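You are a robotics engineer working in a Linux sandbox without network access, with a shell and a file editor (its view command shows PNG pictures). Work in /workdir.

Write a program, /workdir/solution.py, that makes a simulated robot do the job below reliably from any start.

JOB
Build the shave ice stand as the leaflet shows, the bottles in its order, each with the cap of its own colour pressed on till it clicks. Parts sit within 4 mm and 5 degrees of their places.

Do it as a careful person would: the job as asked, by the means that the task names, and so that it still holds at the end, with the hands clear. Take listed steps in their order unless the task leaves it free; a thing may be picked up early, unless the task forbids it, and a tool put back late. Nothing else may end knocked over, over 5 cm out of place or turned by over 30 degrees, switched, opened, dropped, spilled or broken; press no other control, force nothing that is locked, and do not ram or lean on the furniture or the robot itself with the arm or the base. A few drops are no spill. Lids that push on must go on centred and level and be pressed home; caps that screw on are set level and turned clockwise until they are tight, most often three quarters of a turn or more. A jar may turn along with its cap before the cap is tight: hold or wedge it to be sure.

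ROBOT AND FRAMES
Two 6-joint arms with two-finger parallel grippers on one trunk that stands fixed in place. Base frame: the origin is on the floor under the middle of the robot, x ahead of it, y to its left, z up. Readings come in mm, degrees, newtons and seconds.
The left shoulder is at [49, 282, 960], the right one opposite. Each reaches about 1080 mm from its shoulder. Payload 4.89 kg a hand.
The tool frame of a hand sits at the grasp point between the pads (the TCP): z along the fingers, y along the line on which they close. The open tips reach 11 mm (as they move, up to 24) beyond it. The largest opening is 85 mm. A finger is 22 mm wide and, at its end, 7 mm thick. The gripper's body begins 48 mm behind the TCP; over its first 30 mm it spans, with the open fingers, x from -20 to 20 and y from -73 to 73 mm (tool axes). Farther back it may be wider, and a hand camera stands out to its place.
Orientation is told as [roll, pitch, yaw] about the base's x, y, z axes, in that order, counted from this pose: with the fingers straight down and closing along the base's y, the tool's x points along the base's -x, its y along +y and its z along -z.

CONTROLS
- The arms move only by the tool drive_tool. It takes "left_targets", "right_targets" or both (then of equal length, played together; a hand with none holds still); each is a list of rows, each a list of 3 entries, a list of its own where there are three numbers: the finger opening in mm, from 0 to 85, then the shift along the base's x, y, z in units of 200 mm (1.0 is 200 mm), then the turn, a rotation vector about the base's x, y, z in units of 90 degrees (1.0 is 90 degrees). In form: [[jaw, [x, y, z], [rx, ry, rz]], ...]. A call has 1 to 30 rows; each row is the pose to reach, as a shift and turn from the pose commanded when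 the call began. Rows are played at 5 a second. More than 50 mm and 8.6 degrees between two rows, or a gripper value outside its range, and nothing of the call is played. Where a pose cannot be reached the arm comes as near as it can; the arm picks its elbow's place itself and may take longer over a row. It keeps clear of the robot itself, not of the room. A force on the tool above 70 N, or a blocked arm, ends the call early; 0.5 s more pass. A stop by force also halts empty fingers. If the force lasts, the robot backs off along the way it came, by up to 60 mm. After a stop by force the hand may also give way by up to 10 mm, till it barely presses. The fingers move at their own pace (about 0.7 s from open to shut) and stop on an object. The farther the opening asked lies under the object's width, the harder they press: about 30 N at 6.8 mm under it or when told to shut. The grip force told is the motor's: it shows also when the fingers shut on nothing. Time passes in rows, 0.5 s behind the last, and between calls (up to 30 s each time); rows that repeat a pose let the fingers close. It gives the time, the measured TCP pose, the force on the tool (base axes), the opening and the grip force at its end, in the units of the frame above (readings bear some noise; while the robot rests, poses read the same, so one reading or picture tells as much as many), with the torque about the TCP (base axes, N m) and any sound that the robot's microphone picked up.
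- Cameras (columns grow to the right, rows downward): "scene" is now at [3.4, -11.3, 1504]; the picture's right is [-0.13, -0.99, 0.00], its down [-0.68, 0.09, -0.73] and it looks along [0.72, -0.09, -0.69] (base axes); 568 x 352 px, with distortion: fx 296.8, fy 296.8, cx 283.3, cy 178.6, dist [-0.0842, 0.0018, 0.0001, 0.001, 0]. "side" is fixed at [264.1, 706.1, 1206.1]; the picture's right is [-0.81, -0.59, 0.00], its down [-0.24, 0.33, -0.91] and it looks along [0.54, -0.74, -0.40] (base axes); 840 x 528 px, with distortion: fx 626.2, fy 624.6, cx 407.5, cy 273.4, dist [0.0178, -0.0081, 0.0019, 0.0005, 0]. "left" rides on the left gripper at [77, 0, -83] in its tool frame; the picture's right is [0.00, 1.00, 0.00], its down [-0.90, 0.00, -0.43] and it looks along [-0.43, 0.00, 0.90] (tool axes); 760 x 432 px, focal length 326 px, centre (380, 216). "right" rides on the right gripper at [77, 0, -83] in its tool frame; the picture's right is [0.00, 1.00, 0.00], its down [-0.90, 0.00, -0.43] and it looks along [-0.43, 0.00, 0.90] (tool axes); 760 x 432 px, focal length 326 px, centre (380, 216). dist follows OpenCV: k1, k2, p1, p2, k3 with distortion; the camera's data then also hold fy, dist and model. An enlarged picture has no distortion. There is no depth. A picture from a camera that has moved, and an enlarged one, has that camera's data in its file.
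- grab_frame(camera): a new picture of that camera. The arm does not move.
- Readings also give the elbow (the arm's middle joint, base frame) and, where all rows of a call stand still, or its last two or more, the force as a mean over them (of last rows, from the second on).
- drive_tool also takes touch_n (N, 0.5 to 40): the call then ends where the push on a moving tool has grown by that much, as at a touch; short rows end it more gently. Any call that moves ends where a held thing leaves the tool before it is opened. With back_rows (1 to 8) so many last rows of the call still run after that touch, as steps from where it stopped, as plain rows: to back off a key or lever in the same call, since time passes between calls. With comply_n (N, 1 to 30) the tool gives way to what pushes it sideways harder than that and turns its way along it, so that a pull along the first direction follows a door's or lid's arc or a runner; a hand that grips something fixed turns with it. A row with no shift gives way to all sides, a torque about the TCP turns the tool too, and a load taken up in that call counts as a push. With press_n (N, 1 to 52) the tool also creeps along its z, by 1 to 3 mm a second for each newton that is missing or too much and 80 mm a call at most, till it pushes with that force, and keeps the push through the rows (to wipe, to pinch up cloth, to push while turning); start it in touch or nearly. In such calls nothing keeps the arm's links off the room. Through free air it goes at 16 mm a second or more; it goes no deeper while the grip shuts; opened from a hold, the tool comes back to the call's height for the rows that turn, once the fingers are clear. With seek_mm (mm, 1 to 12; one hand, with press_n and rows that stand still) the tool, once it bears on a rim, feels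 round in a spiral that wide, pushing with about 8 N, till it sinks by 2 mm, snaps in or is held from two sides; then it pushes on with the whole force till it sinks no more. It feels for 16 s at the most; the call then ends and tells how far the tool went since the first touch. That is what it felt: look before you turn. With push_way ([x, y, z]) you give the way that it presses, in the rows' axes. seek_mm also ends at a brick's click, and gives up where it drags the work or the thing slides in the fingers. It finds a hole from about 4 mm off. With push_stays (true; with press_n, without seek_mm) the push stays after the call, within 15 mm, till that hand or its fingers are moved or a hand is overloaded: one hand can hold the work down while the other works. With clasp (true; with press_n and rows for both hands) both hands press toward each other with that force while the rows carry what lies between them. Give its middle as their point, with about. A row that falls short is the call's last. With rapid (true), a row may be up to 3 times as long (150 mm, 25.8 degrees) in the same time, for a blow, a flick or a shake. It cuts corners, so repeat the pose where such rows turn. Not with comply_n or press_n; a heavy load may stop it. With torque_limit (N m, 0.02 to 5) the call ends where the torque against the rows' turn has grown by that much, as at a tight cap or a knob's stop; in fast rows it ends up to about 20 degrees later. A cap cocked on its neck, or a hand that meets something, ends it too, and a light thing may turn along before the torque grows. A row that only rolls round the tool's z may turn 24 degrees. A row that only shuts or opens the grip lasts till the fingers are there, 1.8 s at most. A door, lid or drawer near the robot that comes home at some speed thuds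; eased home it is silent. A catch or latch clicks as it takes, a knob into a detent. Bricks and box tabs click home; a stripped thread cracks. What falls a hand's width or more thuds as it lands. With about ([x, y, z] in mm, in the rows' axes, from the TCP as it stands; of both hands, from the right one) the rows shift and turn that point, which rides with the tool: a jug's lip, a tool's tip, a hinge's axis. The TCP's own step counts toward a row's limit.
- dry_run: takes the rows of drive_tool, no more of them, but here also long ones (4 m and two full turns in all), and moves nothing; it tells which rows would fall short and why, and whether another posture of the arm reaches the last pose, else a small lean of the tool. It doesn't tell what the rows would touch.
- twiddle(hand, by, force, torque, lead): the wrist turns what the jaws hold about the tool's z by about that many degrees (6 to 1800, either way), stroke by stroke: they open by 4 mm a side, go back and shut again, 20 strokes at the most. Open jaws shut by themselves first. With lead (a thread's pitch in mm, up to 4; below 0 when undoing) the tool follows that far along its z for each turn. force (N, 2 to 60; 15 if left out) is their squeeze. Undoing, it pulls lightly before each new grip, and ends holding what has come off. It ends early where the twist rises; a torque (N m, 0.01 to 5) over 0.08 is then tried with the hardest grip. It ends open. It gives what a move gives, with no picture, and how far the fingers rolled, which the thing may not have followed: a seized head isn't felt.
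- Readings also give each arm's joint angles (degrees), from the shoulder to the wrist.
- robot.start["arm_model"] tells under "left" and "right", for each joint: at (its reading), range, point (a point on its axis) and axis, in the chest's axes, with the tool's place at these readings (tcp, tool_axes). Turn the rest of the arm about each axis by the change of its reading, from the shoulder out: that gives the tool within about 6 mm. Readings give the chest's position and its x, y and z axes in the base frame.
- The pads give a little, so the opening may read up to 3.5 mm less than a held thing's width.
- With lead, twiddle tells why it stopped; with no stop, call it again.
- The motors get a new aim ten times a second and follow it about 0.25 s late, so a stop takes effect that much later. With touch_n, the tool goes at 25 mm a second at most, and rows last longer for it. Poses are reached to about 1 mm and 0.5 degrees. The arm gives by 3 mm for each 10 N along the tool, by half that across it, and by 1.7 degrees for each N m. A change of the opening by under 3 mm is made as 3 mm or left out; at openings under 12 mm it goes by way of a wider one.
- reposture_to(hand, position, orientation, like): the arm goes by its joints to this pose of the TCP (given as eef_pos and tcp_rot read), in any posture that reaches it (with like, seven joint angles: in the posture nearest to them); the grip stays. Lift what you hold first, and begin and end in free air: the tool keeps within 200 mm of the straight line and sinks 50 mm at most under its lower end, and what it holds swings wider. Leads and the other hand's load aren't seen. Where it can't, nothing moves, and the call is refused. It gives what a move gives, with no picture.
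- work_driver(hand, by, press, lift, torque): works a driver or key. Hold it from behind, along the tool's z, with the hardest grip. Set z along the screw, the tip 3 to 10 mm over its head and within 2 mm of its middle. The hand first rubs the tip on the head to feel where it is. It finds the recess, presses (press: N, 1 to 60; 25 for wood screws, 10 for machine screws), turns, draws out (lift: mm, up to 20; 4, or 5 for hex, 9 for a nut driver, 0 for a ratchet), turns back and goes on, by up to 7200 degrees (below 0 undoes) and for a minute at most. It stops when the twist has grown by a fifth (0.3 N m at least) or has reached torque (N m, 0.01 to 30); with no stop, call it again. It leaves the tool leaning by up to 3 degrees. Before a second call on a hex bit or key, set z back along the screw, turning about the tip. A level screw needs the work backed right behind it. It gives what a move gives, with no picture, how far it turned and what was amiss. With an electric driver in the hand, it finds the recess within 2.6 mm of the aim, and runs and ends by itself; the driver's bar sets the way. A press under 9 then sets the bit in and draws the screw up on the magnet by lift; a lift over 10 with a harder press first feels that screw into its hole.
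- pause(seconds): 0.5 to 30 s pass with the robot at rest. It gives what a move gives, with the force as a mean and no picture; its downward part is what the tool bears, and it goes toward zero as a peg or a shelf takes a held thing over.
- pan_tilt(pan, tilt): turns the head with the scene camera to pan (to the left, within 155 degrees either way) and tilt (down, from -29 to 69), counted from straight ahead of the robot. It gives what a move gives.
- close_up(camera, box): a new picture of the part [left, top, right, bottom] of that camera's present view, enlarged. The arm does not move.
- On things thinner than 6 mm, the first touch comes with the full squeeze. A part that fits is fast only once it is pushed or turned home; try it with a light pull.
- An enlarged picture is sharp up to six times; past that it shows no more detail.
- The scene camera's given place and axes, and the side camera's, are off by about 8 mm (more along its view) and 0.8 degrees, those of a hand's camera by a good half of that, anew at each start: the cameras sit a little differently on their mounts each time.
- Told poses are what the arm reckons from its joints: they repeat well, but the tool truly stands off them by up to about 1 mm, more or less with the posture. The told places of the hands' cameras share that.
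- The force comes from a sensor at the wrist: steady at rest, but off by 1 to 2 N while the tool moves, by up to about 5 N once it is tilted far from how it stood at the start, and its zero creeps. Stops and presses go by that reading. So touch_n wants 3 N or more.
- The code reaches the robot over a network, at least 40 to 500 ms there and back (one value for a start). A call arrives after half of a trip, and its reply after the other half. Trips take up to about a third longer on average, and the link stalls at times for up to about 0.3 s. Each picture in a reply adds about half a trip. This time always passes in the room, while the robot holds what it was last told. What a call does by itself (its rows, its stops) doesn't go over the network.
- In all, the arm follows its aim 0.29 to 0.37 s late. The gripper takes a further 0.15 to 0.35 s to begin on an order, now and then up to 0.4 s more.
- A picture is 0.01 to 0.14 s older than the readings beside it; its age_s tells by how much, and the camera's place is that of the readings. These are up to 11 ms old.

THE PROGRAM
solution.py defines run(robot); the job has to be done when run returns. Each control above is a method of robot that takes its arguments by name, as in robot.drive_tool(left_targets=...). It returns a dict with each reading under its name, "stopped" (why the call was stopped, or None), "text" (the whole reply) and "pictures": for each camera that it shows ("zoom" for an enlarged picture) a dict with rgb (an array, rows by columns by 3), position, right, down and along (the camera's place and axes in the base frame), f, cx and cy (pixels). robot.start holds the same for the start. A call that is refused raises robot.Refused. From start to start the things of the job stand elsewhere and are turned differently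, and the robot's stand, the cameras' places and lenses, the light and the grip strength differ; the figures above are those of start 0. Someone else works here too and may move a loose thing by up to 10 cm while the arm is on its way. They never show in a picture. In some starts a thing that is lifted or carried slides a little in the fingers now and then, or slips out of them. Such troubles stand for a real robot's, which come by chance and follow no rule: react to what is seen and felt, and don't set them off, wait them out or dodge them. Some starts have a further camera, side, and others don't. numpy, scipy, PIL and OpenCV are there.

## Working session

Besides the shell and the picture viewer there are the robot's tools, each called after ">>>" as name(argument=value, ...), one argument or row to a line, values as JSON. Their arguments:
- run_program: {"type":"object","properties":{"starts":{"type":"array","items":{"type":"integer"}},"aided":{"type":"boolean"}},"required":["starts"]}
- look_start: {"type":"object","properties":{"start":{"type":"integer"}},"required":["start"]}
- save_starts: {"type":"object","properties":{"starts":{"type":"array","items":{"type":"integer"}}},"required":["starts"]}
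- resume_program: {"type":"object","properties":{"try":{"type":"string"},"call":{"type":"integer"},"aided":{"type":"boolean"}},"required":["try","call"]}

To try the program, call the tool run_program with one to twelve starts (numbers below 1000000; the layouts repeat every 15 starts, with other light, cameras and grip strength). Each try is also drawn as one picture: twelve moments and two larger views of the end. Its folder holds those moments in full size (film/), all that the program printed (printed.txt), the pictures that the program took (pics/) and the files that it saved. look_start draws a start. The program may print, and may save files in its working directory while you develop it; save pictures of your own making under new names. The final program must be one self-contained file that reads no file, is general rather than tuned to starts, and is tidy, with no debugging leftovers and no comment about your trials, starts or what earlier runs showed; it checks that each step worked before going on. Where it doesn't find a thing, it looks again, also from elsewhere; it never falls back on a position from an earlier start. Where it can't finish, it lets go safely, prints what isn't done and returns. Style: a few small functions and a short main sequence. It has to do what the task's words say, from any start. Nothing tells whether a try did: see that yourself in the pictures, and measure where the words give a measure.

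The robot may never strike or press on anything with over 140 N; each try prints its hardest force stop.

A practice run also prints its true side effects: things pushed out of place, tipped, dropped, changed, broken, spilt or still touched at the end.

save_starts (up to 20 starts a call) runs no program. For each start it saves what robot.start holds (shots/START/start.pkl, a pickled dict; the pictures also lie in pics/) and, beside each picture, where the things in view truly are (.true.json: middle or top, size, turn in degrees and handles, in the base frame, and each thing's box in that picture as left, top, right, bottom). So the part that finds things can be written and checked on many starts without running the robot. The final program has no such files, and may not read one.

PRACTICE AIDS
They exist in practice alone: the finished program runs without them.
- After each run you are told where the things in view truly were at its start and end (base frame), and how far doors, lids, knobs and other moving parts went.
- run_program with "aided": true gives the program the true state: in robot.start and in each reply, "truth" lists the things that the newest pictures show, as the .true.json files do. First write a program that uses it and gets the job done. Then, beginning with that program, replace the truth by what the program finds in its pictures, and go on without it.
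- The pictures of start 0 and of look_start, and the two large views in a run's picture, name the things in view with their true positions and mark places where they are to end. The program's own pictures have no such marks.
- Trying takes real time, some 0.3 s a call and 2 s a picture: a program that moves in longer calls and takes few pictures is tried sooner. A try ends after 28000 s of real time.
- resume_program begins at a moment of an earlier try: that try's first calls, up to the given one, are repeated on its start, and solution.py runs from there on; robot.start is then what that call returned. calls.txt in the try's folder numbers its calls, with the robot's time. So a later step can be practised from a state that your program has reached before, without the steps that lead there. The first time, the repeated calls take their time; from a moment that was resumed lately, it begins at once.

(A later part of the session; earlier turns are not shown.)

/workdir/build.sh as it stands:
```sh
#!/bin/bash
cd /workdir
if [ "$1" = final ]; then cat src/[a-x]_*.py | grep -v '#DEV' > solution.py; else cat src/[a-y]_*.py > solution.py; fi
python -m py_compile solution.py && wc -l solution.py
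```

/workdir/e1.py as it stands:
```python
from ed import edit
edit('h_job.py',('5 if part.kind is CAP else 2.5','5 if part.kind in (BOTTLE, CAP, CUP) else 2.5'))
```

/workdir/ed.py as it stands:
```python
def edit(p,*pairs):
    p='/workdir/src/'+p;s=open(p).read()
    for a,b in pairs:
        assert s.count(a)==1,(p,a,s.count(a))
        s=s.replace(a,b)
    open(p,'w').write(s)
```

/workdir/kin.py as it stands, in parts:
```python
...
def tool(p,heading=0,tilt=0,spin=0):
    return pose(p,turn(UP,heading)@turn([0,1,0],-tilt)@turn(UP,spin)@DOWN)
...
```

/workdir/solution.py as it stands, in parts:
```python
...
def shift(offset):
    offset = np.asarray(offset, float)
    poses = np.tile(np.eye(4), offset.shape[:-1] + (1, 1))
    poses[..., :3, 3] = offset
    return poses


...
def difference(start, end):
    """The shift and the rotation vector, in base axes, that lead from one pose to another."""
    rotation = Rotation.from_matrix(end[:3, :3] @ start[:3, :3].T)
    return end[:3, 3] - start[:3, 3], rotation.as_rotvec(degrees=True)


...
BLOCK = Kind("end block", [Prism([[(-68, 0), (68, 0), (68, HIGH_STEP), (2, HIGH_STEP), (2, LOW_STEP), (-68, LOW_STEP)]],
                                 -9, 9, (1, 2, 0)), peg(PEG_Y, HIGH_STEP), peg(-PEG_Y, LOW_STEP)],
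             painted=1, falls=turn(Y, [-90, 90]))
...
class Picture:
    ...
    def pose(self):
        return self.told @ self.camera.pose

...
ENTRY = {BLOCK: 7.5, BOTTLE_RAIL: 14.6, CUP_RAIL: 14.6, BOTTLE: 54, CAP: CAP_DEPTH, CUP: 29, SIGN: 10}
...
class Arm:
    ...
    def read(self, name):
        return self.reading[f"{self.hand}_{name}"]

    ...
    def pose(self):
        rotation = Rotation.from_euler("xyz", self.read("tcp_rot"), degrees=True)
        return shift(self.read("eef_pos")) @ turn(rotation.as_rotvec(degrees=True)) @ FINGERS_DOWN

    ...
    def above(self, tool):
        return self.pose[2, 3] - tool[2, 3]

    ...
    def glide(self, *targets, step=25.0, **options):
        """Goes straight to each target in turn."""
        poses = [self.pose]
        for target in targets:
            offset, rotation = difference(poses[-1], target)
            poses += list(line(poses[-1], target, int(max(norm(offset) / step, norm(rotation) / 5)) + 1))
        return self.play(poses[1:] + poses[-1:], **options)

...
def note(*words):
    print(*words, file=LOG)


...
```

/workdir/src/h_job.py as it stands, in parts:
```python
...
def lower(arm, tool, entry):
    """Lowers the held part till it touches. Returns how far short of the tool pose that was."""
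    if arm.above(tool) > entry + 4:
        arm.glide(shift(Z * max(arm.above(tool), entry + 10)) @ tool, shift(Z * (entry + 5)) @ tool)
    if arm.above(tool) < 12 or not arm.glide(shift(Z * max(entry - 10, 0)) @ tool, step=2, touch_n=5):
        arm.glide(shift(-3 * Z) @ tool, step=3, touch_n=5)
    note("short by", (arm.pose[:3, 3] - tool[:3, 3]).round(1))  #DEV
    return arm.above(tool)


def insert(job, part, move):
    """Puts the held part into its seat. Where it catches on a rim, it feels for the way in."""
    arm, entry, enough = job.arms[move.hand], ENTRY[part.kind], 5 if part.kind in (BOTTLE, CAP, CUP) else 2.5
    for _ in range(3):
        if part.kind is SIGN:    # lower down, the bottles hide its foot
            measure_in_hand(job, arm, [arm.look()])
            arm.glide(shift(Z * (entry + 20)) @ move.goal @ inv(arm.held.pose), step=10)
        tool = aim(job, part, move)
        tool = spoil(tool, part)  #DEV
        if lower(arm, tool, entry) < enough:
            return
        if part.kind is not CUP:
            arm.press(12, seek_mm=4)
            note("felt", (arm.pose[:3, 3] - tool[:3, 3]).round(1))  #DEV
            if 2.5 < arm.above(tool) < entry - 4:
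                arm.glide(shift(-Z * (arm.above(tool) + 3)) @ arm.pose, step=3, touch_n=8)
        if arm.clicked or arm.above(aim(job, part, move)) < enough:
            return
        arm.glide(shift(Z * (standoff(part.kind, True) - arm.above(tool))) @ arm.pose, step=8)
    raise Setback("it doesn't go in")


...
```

```bash
cd /workdir && rm -rf src_v6 && cp -r src src_v6 && cat > e2.py <<'E'
from ed import edit
edit('h_job.py',('''    note("short by", (arm.pose[:3, 3] - tool[:3, 3]).round(1))  #DEV
    return arm.above(tool)
''','''    note("short by", (arm.pose[:3, 3] - tool[:3, 3]).round(1), (difference(tool, arm.pose)[1] * 10).round(1), arm.read("wrist_torque"))  #DEV
    return arm.above(tool)


def tap_about(arm, part, tool, enough):
    """Lifts the part off a rim and tries a little to each side, which doesn't drag the work. Returns whether it went in."""
    for offset in 0.8 * np.array([X, -X, Y, -Y]):
        beside = shift(part.host.pose[:3, :3] @ offset) @ tool
        note("tap", offset)  #DEV
        arm.glide(shift(2 * Z) @ arm.pose, shift(Z * (ENTRY[part.kind] + 1)) @ beside)
        if lower(arm, beside, ENTRY[part.kind]) < enough:
            return True
    return False
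'''),('''        if lower(arm, tool, entry) < enough:
            return
''','''        if lower(arm, tool, entry) < enough or part.kind is BLOCK and tap_about(arm, part, tool, enough):
            return
'''))
E
PYTHONPATH=. python e2.py && ./build.sh && cat >> solution.py <<'E'

plain_build = build
def build(job):
    job.steps = job.steps[:1]
    global review
    plain_review = review
    review = lambda job, pictures=None: None if all(b.done for b in job.blocks) and not job.shaken else plain_review(job, pictures)
    plain_build(job)
    job.parts = job.blocks
E
python -m py_compile solution.py
```

```text
1872 solution.py
```

>>> run_program(
  starts=[212,214,215,217,218,220,223,224],
  aided=true,
)

```text
start 212: the program ran to its end; ended at 182 s after 55 calls; force stops 0; side effects: none; picture: runs/027_start212/film.png
truly, at the start (base frame, mm): stand base middle [852.0, -35.0, 752.0], turned 94.0 degrees; five-hole rail middle [688.0, 131.0, 745.0], turned -86.0 degrees; three-hole rail middle [676.0, -234.0, 745.0], turned 92.0 degrees; surfboard sign middle [964.0, -347.0, 833.0], turned -63.0 degrees; stepped end block middle [821.0, -278.0, 769.0], turned -89.0 degrees; stepped end block middle [822.0, -360.0, 769.0], turned -77.0 degrees; cherry bottle middle [727.0, 384.0, 795.0], turned -42.0 degrees; mango bottle middle [996.0, 228.0, 795.0], turned -180.0 degrees; lemon bottle middle [897.0, 401.0, 795.0], turned -143.0 degrees; lime bottle middle [909.0, 226.0, 795.0], turned 77.0 degrees; coconut bottle middle [812.0, 386.0, 795.0], turned -157.0 degrees; shave ice cup middle [949.0, -503.0, 770.0], turned -11.0 degrees; shave ice cup middle [863.0, -574.0, 770.0], turned 96.0 degrees; shave ice cup middle [763.0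, -478.0, 770.0], turned 117.0 degrees; nozzle cap middle [780.0, 220.0, 750.0], turned 69.0 degrees; nozzle cap middle [832.0, 244.0, 750.0], turned 163.0 degrees
truly, at the end (base frame, mm): stand base middle [852.0, -35.0, 752.0], turned 94.0 degrees; five-hole rail middle [688.0, 131.0, 745.0], turned -86.0 degrees; three-hole rail middle [676.0, -234.0, 745.0], turned 92.0 degrees; surfboard sign middle [964.0, -347.0, 833.0], turned -63.0 degrees; stepped end block middle [857.0, 126.0, 787.0], turned 94.0 degrees; stepped end block middle [877.0, -193.0, 787.0], turned 94.0 degrees; cherry bottle middle [727.0, 384.0, 795.0], turned -42.0 degrees; mango bottle middle [996.0, 228.0, 795.0], turned -180.0 degrees; lemon bottle middle [897.0, 401.0, 795.0], turned -143.0 degrees; lime bottle middle [909.0, 226.0, 795.0], turned 77.0 degrees; coconut bottle middle [812.0, 386.0, 795.0], turned -157.0 degrees; shave ice cup middle [949.0, -503.0, 770.0], turned -11.0 degrees; shave ice cup middle [863.0, -574.0, 770.0], turned 96.0 degrees; shave ice cup middle [763.0, -478.0, 770.0], turned 117.0 degrees; nozzle cap middle [780.0, 220.0, 750.0], turned 69.0 degrees; nozzle cap middle [832.0, 244.0, 750.0], turned 163.0 degrees
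The stand is built.

start 214: the program ran to its end; ended at 186 s after 61 calls; force stops 0; side effects: none; picture: runs/027_start214/film.png
truly, at the start (base frame, mm): stand base middle [881.0, -92.0, 752.0], turned -93.0 degrees; five-hole rail middle [691.0, 95.0, 745.0], turned -88.0 degrees; three-hole rail middle [698.0, -294.0, 745.0], turned -89.0 degrees; surfboard sign middle [957.0, -374.0, 833.0], turned -92.0 degrees; stepped end block middle [822.0, -320.0, 769.0], turned -98.0 degrees; stepped end block middle [712.0, -560.0, 769.0], turned -13.0 degrees; cherry bottle middle [819.0, 206.0, 795.0], turned -173.0 degrees; mango bottle middle [960.0, 380.0, 795.0], turned 106.0 degrees; lemon bottle middle [750.0, 337.0, 795.0], turned -88.0 degrees; lime bottle middle [838.0, 275.0, 795.0], turned -87.0 degrees; coconut bottle middle [923.0, 187.0, 795.0], turned -162.0 degrees; shave ice cup middle [1093.0, -470.0, 770.0], turned 161.0 degrees; shave ice cup middle [820.0, -435.0, 770.0], turned -92.0 degrees; shave ice cup middle [880.0, -628.0, 770.0], turned -59.0 degrees; nozzle cap middle [771.0, 280.0, 750.0], turned 111.0 degrees; nozzle cap middle [689.0, 364.0, 750.0], turned -6.0 degrees
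truly, at the end (base frame, mm): stand base middle [878.0, -92.0, 752.0], turned -92.0 degrees; five-hole rail middle [691.0, 95.0, 745.0], turned -88.0 degrees; three-hole rail middle [698.0, -294.0, 745.0], turned -89.0 degrees; surfboard sign middle [957.0, -374.0, 833.0], turned -92.0 degrees; stepped end block middle [867.0, 68.0, 787.0], turned -92.0 degrees; stepped end block middle [858.0, -252.0, 787.0], turned -92.0 degrees; cherry bottle middle [819.0, 206.0, 795.0], turned -173.0 degrees; mango bottle middle [960.0, 380.0, 795.0], turned 106.0 degrees; lemon bottle middle [750.0, 337.0, 795.0], turned -88.0 degrees; lime bottle middle [838.0, 275.0, 795.0], turned -87.0 degrees; coconut bottle middle [923.0, 187.0, 795.0], turned -162.0 degrees; shave ice cup middle [1093.0, -470.0, 770.0], turned 161.0 degrees; shave ice cup middle [820.0, -435.0, 770.0], turned -92.0 degrees; shave ice cup middle [880.0, -628.0, 770.0], turned -59.0 degrees; nozzle cap middle [771.0, 280.0, 750.0], turned 111.0 degrees; nozzle cap middle [689.0, 364.0, 750.0], turned -6.0 degrees
The stand is built.

start 215: the program ran to its end; ended at 151 s after 51 calls; force stops 0; side effects: none; picture: runs/027_start215/film.png
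truly, at the start (base frame, mm): stand base middle [865.0, -100.0, 752.0], turned -90.0 degrees; five-hole rail middle [679.0, 68.0, 745.0], turned 85.0 degrees; three-hole rail middle [637.0, -417.0, 745.0], turned -88.0 degrees; surfboard sign middle [956.0, -377.0, 833.0], turned -89.0 degrees; stepped end block middle [814.0, -325.0, 769.0], turned -88.0 degrees; stepped end block middle [703.0, -204.0, 769.0], turned 0.0 degrees; cherry bottle middle [873.0, 423.0, 795.0], turned -50.0 degrees; mango bottle middle [783.0, 321.0, 795.0], turned -52.0 degrees; lemon bottle middle [856.0, 250.0, 795.0], turned 39.0 degrees; lime bottle middle [814.0, 123.0, 795.0], turned 90.0 degrees; coconut bottle middle [1086.0, 322.0, 795.0], turned 20.0 degrees; shave ice cup middle [813.0, -448.0, 770.0], turned -8.0 degrees; shave ice cup middle [906.0, -587.0, 770.0], turned 62.0 degrees; shave ice cup middle [1105.0, -516.0, 770.0], turned -66.0 degrees; nozzle cap middle [784.0, 187.0, 760.0], turned -167.0 degrees; nozzle cap middle [906.0, 136.0, 750.0], turned -29.0 degrees
truly, at the end (base frame, mm): stand base middle [865.0, -100.0, 752.0], turned -90.0 degrees; five-hole rail middle [679.0, 68.0, 745.0], turned 85.0 degrees; three-hole rail middle [637.0, -417.0, 745.0], turned -88.0 degrees; surfboard sign middle [956.0, -377.0, 833.0], turned -89.0 degrees; stepped end block middle [851.0, 60.0, 787.0], turned -90.0 degrees; stepped end block middle [850.0, -260.0, 787.0], turned -90.0 degrees; cherry bottle middle [873.0, 423.0, 795.0], turned -50.0 degrees; mango bottle middle [783.0, 321.0, 795.0], turned -52.0 degrees; lemon bottle middle [856.0, 250.0, 795.0], turned 39.0 degrees; lime bottle middle [814.0, 123.0, 795.0], turned 90.0 degrees; coconut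 bottle middle [1086.0, 322.0, 795.0], turned 20.0 degrees; shave ice cup middle [813.0, -448.0, 770.0], turned -8.0 degrees; shave ice cup middle [906.0, -587.0, 770.0], turned 62.0 degrees; shave ice cup middle [1105.0, -516.0, 770.0], turned -66.0 degrees; nozzle cap middle [784.0, 187.0, 760.0], turned -167.0 degrees; nozzle cap middle [906.0, 136.0, 750.0], turned -29.0 degrees
The stand is built.

start 217: the program ran to its end; ended at 165 s after 60 calls; force stops 0; side effects: none; picture: runs/027_start217/film.png
truly, at the start (base frame, mm): stand base middle [856.0, -104.0, 752.0], turned -90.0 degrees; five-hole rail middle [685.0, 100.0, 745.0], turned -89.0 degrees; three-hole rail middle [665.0, -322.0, 745.0], turned -91.0 degrees; surfboard sign middle [1012.0, -385.0, 833.0], turned -63.0 degrees; stepped end block middle [829.0, -333.0, 769.0], turned -96.0 degrees; stepped end block middle [741.0, -582.0, 769.0], turned 62.0 degrees; cherry bottle middle [827.0, 242.0, 795.0], turned -1.0 degrees; mango bottle middle [741.0, 341.0, 795.0], turned 60.0 degrees; lemon bottle middle [757.0, 201.0, 795.0], turned -176.0 degrees; lime bottle middle [848.0, 168.0, 795.0], turned -110.0 degrees; coconut bottle middle [941.0, 187.0, 795.0], turned 83.0 degrees; shave ice cup middle [762.0, -409.0, 770.0], turned -19.0 degrees; shave ice cup middle [869.0, -521.0, 770.0], turned -11.0 degrees; shave ice cup middle [1096.0, -539.0, 770.0], turned -120.0 degrees; nozzle cap middle [937.0, 255.0, 750.0], turned -6.0 degrees; nozzle cap middle [767.0, 396.0, 750.0], turned -151.0 degrees
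truly, at the end (base frame, mm): stand base middle [856.0, -104.0, 752.0], turned -90.0 degrees; five-hole rail middle [685.0, 100.0, 745.0], turned -89.0 degrees; three-hole rail middle [665.0, -322.0, 745.0], turned -91.0 degrees; surfboard sign middle [1012.0, -385.0, 833.0], turned -63.0 degrees; stepped end block middle [842.0, -263.0, 787.0], turned -90.0 degrees; stepped end block middle [841.0, 57.0, 787.0], turned -90.0 degrees; cherry bottle middle [827.0, 242.0, 795.0], turned -1.0 degrees; mango bottle middle [741.0, 341.0, 795.0], turned 60.0 degrees; lemon bottle middle [757.0, 201.0, 795.0], turned -176.0 degrees; lime bottle middle [848.0, 168.0, 795.0], turned -110.0 degrees; coconut bottle middle [941.0, 187.0, 795.0], turned 83.0 degrees; shave ice cup middle [762.0, -409.0, 770.0], turned -19.0 degrees; shave ice cup middle [869.0, -521.0, 770.0], turned -11.0 degrees; shave ice cup middle [1096.0, -539.0, 770.0], turned -120.0 degrees; nozzle cap middle [937.0, 255.0, 750.0], turned -6.0 degrees; nozzle cap middle [767.0, 396.0, 750.0], turned -151.0 degrees
The stand is built.

start 218: the program ran to its end; ended at 149 s after 52 calls; force stops 0; side effects: none; picture: runs/027_start218/film.png
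truly, at the start (base frame, mm): stand base middle [844.0, -82.0, 752.0], turned -88.0 degrees; five-hole rail middle [690.0, 94.0, 745.0], turned -89.0 degrees; three-hole rail middle [650.0, -297.0, 745.0], turned -90.0 degrees; surfboard sign middle [922.0, -394.0, 833.0], turned -84.0 degrees; stepped end block middle [813.0, -338.0, 769.0], turned -94.0 degrees; stepped end block middle [788.0, -440.0, 769.0], turned 72.0 degrees; cherry bottle middle [957.0, 246.0, 795.0], turned 106.0 degrees; mango bottle middle [1017.0, 91.0, 795.0], turned 26.0 degrees; lemon bottle middle [930.0, 316.0, 795.0], turned 173.0 degrees; lime bottle middle [1041.0, 199.0, 795.0], turned -68.0 degrees; coconut bottle middle [914.0, 166.0, 795.0], turned 57.0 degrees; shave ice cup middle [680.0, -530.0, 770.0], turned -34.0 degrees; shave ice cup middle [962.0, -586.0, 770.0], turned 2.0 degrees; shave ice cup middle [1073.0, -483.0, 770.0], turned -81.0 degrees; nozzle cap middle [920.0, 391.0, 750.0], turned -168.0 degrees; nozzle cap middle [802.0, 379.0, 750.0], turned 85.0 degrees
truly, at the end (base frame, mm): stand base middle [844.0, -82.0, 752.0], turned -88.0 degrees; five-hole rail middle [690.0, 94.0, 745.0], turned -89.0 degrees; three-hole rail middle [650.0, -297.0, 745.0], turned -90.0 degrees; surfboard sign middle [922.0, -394.0, 833.0], turned -84.0 degrees; stepped end block middle [825.0, 78.0, 787.0], turned -88.0 degrees; stepped end block middle [834.0, -242.0, 787.0], turned -88.0 degrees; cherry bottle middle [957.0, 246.0, 795.0], turned 106.0 degrees; mango bottle middle [1017.0, 91.0, 795.0], turned 26.0 degrees; lemon bottle middle [930.0, 316.0, 795.0], turned 173.0 degrees; lime bottle middle [1041.0, 199.0, 795.0], turned -68.0 degrees; coconut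 bottle middle [914.0, 166.0, 795.0], turned 57.0 degrees; shave ice cup middle [680.0, -530.0, 770.0], turned -34.0 degrees; shave ice cup middle [962.0, -586.0, 770.0], turned 2.0 degrees; shave ice cup middle [1073.0, -483.0, 770.0], turned -81.0 degrees; nozzle cap middle [920.0, 391.0, 750.0], turned -168.0 degrees; nozzle cap middle [802.0, 379.0, 750.0], turned 85.0 degrees
The stand is built.

start 220: the program ran to its end; ended at 215 s after 66 calls; force stops 0; side effects: none; picture: runs/027_start220/film.png
truly, at the start (base frame, mm): stand base middle [847.0, -17.0, 752.0], turned -88.0 degrees; five-hole rail middle [685.0, 150.0, 745.0], turned -89.0 degrees; three-hole rail middle [672.0, -322.0, 745.0], turned -86.0 degrees; surfboard sign middle [975.0, -358.0, 833.0], turned -82.0 degrees; stepped end block middle [824.0, -251.0, 769.0], turned -71.0 degrees; stepped end block middle [1112.0, -399.0, 769.0], turned 18.0 degrees; cherry bottle middle [851.0, 295.0, 795.0], turned -43.0 degrees; mango bottle middle [967.0, 313.0, 795.0], turned 87.0 degrees; lemon bottle middle [814.0, 223.0, 795.0], turned 52.0 degrees; lime bottle middle [968.0, 233.0, 795.0], turned 33.0 degrees; coconut bottle middle [886.0, 215.0, 795.0], turned -167.0 degrees; shave ice cup middle [784.0, -335.0, 770.0], turned 106.0 degrees; shave ice cup middle [832.0, -513.0, 770.0], turned 122.0 degrees; shave ice cup middle [894.0, -414.0, 770.0], turned -75.0 degrees; nozzle cap middle [712.0, 394.0, 750.0], turned 37.0 degrees; nozzle cap middle [783.0, 297.0, 750.0], turned 46.0 degrees
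truly, at the end (base frame, mm): stand base middle [846.0, -17.0, 752.0], turned -88.0 degrees; five-hole rail middle [685.0, 150.0, 745.0], turned -89.0 degrees; three-hole rail middle [672.0, -322.0, 745.0], turned -86.0 degrees; surfboard sign middle [874.0, -279.0, 833.0], turned -149.0 degrees; stepped end block middle [826.0, 142.0, 787.0], turned -88.0 degrees; stepped end block middle [836.0, -178.0, 787.0], turned -88.0 degrees; cherry bottle middle [851.0, 295.0, 795.0], turned -43.0 degrees; mango bottle middle [967.0, 313.0, 795.0], turned 87.0 degrees; lemon bottle middle [814.0, 223.0, 795.0], turned 52.0 degrees; lime bottle middle [968.0, 233.0, 795.0], turned 33.0 degrees; coconut bottle middle [886.0, 215.0, 795.0], turned -167.0 degrees; shave ice cup middle [784.0, -335.0, 770.0], turned 106.0 degrees; shave ice cup middle [832.0, -513.0, 770.0], turned 122.0 degrees; shave ice cup middle [894.0, -414.0, 770.0], turned -75.0 degrees; nozzle cap middle [712.0, 394.0, 750.0], turned 37.0 degrees; nozzle cap middle [783.0, 297.0, 750.0], turned 46.0 degrees
The stand is built.

start 223: the program ran to its end; ended at 147 s after 51 calls; force stops 0; side effects: none; picture: runs/027_start223/film.png
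truly, at the start (base frame, mm): stand base middle [891.0, -101.0, 752.0], turned -88.0 degrees; five-hole rail middle [701.0, 107.0, 745.0], turned -88.0 degrees; three-hole rail middle [657.0, -275.0, 745.0], turned -98.0 degrees; surfboard sign middle [949.0, -397.0, 833.0], turned -99.0 degrees; stepped end block middle [752.0, -302.0, 769.0], turned -7.0 degrees; stepped end block middle [859.0, -435.0, 769.0], turned 144.0 degrees; cherry bottle middle [1098.0, 245.0, 795.0], turned 55.0 degrees; mango bottle middle [966.0, 366.0, 795.0], turned 66.0 degrees; lemon bottle middle [885.0, 295.0, 795.0], turned -84.0 degrees; lime bottle middle [879.0, 132.0, 795.0], turned -180.0 degrees; coconut bottle middle [975.0, 245.0, 795.0], turned 141.0 degrees; shave ice cup middle [715.0, -521.0, 770.0], turned 63.0 degrees; shave ice cup middle [908.0, -624.0, 770.0], turned 153.0 degrees; shave ice cup middle [1098.0, -446.0, 770.0], turned -65.0 degrees; nozzle cap middle [810.0, 142.0, 750.0], turned 172.0 degrees; nozzle cap middle [819.0, 297.0, 750.0], turned -113.0 degrees
truly, at the end (base frame, mm): stand base middle [891.0, -101.0, 752.0], turned -88.0 degrees; five-hole rail middle [701.0, 107.0, 745.0], turned -88.0 degrees; three-hole rail middle [657.0, -275.0, 745.0], turned -98.0 degrees; surfboard sign middle [949.0, -397.0, 833.0], turned -99.0 degrees; stepped end block middle [881.0, -261.0, 787.0], turned -89.0 degrees; stepped end block middle [872.0, 59.0, 787.0], turned -88.0 degrees; cherry bottle middle [1098.0, 245.0, 795.0], turned 55.0 degrees; mango bottle middle [966.0, 366.0, 795.0], turned 66.0 degrees; lemon bottle middle [885.0, 295.0, 795.0], turned -84.0 degrees; lime bottle middle [879.0, 132.0, 795.0], turned -180.0 degrees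; coconut bottle middle [975.0, 245.0, 795.0], turned 141.0 degrees; shave ice cup middle [715.0, -521.0, 770.0], turned 63.0 degrees; shave ice cup middle [908.0, -624.0, 770.0], turned 153.0 degrees; shave ice cup middle [1098.0, -446.0, 770.0], turned -65.0 degrees; nozzle cap middle [810.0, 142.0, 750.0], turned 172.0 degrees; nozzle cap middle [819.0, 297.0, 750.0], turned -113.0 degrees
The stand is built.

start 224: the program ran to its end; ended at 152 s after 52 calls; force stops 0; side effects: none; picture: runs/027_start224/film.png
truly, at the start (base frame, mm): stand base middle [879.0, -39.0, 752.0], turned -94.0 degrees; five-hole rail middle [683.0, 193.0, 745.0], turned -89.0 degrees; three-hole rail middle [686.0, -219.0, 745.0], turned -87.0 degrees; surfboard sign middle [996.0, -348.0, 833.0], turned -105.0 degrees; stepped end block middle [617.0, -289.0, 769.0], turned -1.0 degrees; stepped end block middle [806.0, -326.0, 769.0], turned -75.0 degrees; cherry bottle middle [893.0, 341.0, 795.0], turned -128.0 degrees; mango bottle middle [855.0, 266.0, 795.0], turned -97.0 degrees; lemon bottle middle [657.0, 420.0, 795.0], turned -150.0 degrees; lime bottle middle [939.0, 209.0, 795.0], turned 33.0 degrees; coconut bottle middle [758.0, 365.0, 795.0], turned -167.0 degrees; shave ice cup middle [741.0, -469.0, 770.0], turned 26.0 degrees; shave ice cup middle [831.0, -519.0, 770.0], turned 175.0 degrees; shave ice cup middle [934.0, -484.0, 770.0], turned -22.0 degrees; nozzle cap middle [859.0, 202.0, 750.0], turned 151.0 degrees; nozzle cap middle [914.0, 276.0, 750.0], turned 165.0 degrees
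truly, at the end (base frame, mm): stand base middle [879.0, -39.0, 752.0], turned -94.0 degrees; five-hole rail middle [683.0, 193.0, 745.0], turned -89.0 degrees; three-hole rail middle [686.0, -219.0, 745.0], turned -87.0 degrees; surfboard sign middle [996.0, -348.0, 833.0], turned -105.0 degrees; stepped end block middle [853.0, -197.0, 787.0], turned -94.0 degrees; stepped end block middle [875.0, 123.0, 787.0], turned -94.0 degrees; cherry bottle middle [893.0, 341.0, 795.0], turned -128.0 degrees; mango bottle middle [855.0, 266.0, 795.0], turned -97.0 degrees; lemon bottle middle [657.0, 420.0, 795.0], turned -150.0 degrees; lime bottle middle [939.0, 209.0, 795.0], turned 33.0 degrees; coconut bottle middle [758.0, 365.0, 795.0], turned -167.0 degrees; shave ice cup middle [741.0, -469.0, 770.0], turned 26.0 degrees; shave ice cup middle [831.0, -519.0, 770.0], turned 175.0 degrees; shave ice cup middle [934.0, -484.0, 770.0], turned -22.0 degrees; nozzle cap middle [859.0, 202.0, 750.0], turned 151.0 degrees; nozzle cap middle [914.0, 276.0, 750.0], turned 165.0 degrees
The stand is built.
```

```bash
cd /workdir && for r in runs/027_start*; do echo -n "--- $r"; awk '/^==/{f=0} /^== white end block.* seat/{f=1} f{print}' $r/notes.txt | grep -E "==|tap|short|after|felt|!!" | sed -E 's/ +/ /g; s/-?0\.( |\])/0\1/g; s/white end block//; s/short by//; s/\[[-0-9.]+, [-0-9.]+, [-0-9.]+\]//; s/(after [0-9.]+).*/\1/' | awk '/^==/{printf "\n"} {printf "%s| ", $0}' | cut -c1-420; echo; done
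```

```text
--- runs/027_start212
==  right 18 0.0 seat 10.0 10.0|  [0.1 0 0.7] [ 0.6 -0.9 -0.5] | after 0.96| 
==  right 18 0.0 seat 10.0 10.0|  [0.2 0.3 0.6] [-0.1 0.8 1.3] | after 0.96| 

--- runs/027_start214
==  right 18 0.0 seat 0.0 0.0|  [-0.2 -0.2 0.6] [ 0.3 0.5 -1.1] | after 0.94| 
==  right 18 0.0 seat 20.0 20.0|  [-0.1 -0.5 5. ] [-0.3 -0.4 -0.6] | tap [0.8 0 0 ]|  [-0.2 0.6 4.7] [-0.3 -0.4 0.4] | tap [-0.8 0 0 ]|  [0 -0.2 4.3] [-0.5 -3.4 0.4] | tap [0 0.8 0 ]|  [0 0.5 4.8] [-0.2 1.6 0.4] | tap [0 -0.8 0 ]|  [ 0.1 -0.3 3.3] [-0.2 3.6 0.4] | felt [-7.3 -0.6 -1.4]| after 0.97| 

--- runs/027_start215
==  right 18 0.0 seat 0.0 0.0|  [-0.1 0.1 0.3] [-0.8 1.2 -0.5] | after 0.96| 
==  right 18 0.0 seat 10.0 10.0|  [ 0.4 0 -0.2] [-2. -1.9 -1.1] | after 0.98| 

--- runs/027_start217
==  right 18 0.0 seat 10.0 10.0|  [ 0.8 -0.1 5. ] [ 1.7 -0.2 -0.2] | tap [0.8 0 0 ]|  [-0.4 0.5 3.5] [-3.2 0.8 -0.1] | tap [-0.8 0 0 ]|  [0 -0.4 4.6] [ 1.7 -0.2 0.8] | tap [0 0.8 0 ]|  [-0.4 0.3 4.9] [ 1.7 -0.2 -0.2] | tap [0 -0.8 0 ]|  [ 0.5 0.3 -0.6] [ 1.7 -0.2 -0.2] | after 0.96| 
==  right 18 0.0 seat 0.0 0.0|  [-0.1 -0.1 0.4] [ 0.6 -1.1 -1.6] | after 0.83| 

--- runs/027_start218
==  right 66 1.5 seat 0.0 0.0|  [ 0.1 0 -0.2] [-2.9 -0.7 2.9] | after 0.95| 
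==  right 18 0.0 seat 10.0 10.0|  [ 0.5 -0.4 0.4] [-0.6 -0.4 3. ] | after 0.96| 

--- runs/027_start220
==  right 18 0.0 seat 20.0 20.0|  [ 0.2 0.1 -0.4] [-2.2 -0.8 -2.2] | after 0.98| 
==  right 66 1.5 seat 40.0 40.0|  [-0.2 -0.3 -0.2] [0.1 0.1 2. ] | after 0.98| 

--- runs/027_start223
==  right 18 0.0 seat 0.0 0.0|  [0.5 0.2 0.3] [0 -0.9 -0.9] | after 0.96| 
==  right 18 0.7 seat 20.0 20.0|  [-0.1 0 0.1] [ 1.7 -0.4 0.8] | after 0.95| 

--- runs/027_start224
==  right 18 0.0 seat 0.0 0.0|  [0.3 0.2 0.6] [ 0 0.6 -1. ] | after 0.95| 
==  right 18 0.0 seat 30.0 30.0|  [ 0.3 -0.4 0.4] [-0.2 1.6 -0.6] | after 0.97| 
```

```bash
cd /workdir && sed -i 's/0.8 \* np.array(\[X, -X, Y, -Y\])/0.8 * np.array([-Y, X, -X, Y])/' src/h_job.py && ./build.sh final && grep -n -i -E "DEV|note\(|pickle|open\(|trial|start [0-9]|truth|debug|TODO" solution.py; sed -n 1,45p solution.py; grep -n "#" solution.py | grep -v "# -----" | cut -c1-190; python - <<'E'
import ast,builtins
t=ast.parse(open('/workdir/solution.py').read())
defined={n.name for n in ast.walk(t) if isinstance(n,(ast.FunctionDef,ast.ClassDef))}|{n.id for n in ast.walk(t) if isinstance(n,ast.Name) and isinstance(n.ctx,ast.Store)}|{a.arg for a in ast.walk(t) if isinstance(a,ast.arg)}|{(a.asname or a.name) for a in ast.walk(t) if isinstance(a,ast.alias)}|{h.name for h in ast.walk(t) if isinstance(h,ast.ExceptHandler)}
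used={n.id for n in ast.walk(t) if isinstance(n,ast.Name) and isinstance(n.ctx,ast.Load)}
attrs={n.attr for n in ast.walk(t) if isinstance(n,ast.Attribute)}
print('undefined',used-defined-set(dir(builtins)));print('unused',defined-used-attrs)
E
```

```text
1739 solution.py
"""Builds the shave ice stand: end blocks, rails, bottles, caps, cups and sign, in the leaflet's order.

Each part has a small 3D model. Pictures give its pose (colour first, then its edges), a planner
picks an arm and a grip that suit both the place where it lies and its seat, and every move is
checked by eye or by touch. Lengths are in mm, angles in degrees, poses are 4 x 4 matrices.
"""
import itertools
import re
from contextlib import suppress
from dataclasses import dataclass, field
from functools import lru_cache

import cv2
import numpy as np
from numpy.lib.stride_tricks import sliding_window_view
from numpy.linalg import inv, norm
from scipy.linalg import block_diag
from scipy.ndimage import gaussian_filter, map_coordinates, maximum_filter
from scipy.optimize import linear_sum_assignment
from scipy.sparse.csgraph import dijkstra
from scipy.spatial.transform import Rotation

X, Y, Z = np.eye(3)
TABLE = 740.0
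SIDE = {"left": 1, "right": -1}


class Setback(Exception):
    """A step did not work; the part is looked for and tried again."""


# ---------------------------------------------------------------- poses

def shift(offset):
    offset = np.asarray(offset, float)
    poses = np.tile(np.eye(4), offset.shape[:-1] + (1, 1))
    poses[..., :3, 3] = offset
    return poses


def turn(axis, angle=1.0):
    vector = np.multiply.outer(angle, np.asarray(axis, float))
    poses = shift(np.zeros_like(vector))
    poses[..., :3, :3] = Rotation.from_rotvec(vector, degrees=True).as_matrix()
    return poses
211:# A part's origin is the middle of its underside; x runs to the right and y to the back of the stand.
288:    distrust: np.ndarray = 0.0    # a cost for each hand and grip, from moves that failed
426:COLOURS = {  # hue, half the range of hues, least and most saturation
432:SURE, LIKELY, DOUBTFUL = 0.55, 0.45, 0.35    # degrees of belief in a pose
856:PLAY = 12.0     # the fingers open this much wider than the part
857:HOVER = 95.0    # they start and end their straight way this far from it
858:LOOSE = 6.0     # from this cost on, a grip lets the part turn and is good only for bringing it nearer
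859:DEAD_END = 30.0     # the cost of a stopover from which no way to the seat is known
882:PINCHES = {  # a point between the pads, the closing axis, the width, the cost, how far the tips pass the point, any limit of slant
897:    pose: np.ndarray    # the tool in the part's frame
1181:        self.held = None    # the part in the hand, with its pose in the tool frame
1256:            self.glide(shift(-0.5 * Z) @ self.pose)    # kept short, as the first move after a press ends too deep
1285:        self.ground = None    # the outline of the table as far as things have been seen on it
1286:        self.shaken = False    # whether things may have moved unseen
1404:    if thing.kind in (BOTTLE_RAIL, CUP_RAIL) and pose[2, 2] < 0:    # a rail has no wrong side
1596:        if part.kind is SIGN:    # lower down, the bottles hide its foot
1628:    overhangs = part.kind is SIGN and pose[2, 2] > 0.9    # if it has slid down, its board rests on the fingers
undefined set()
unused {'_', 'run', '__str__'}
```

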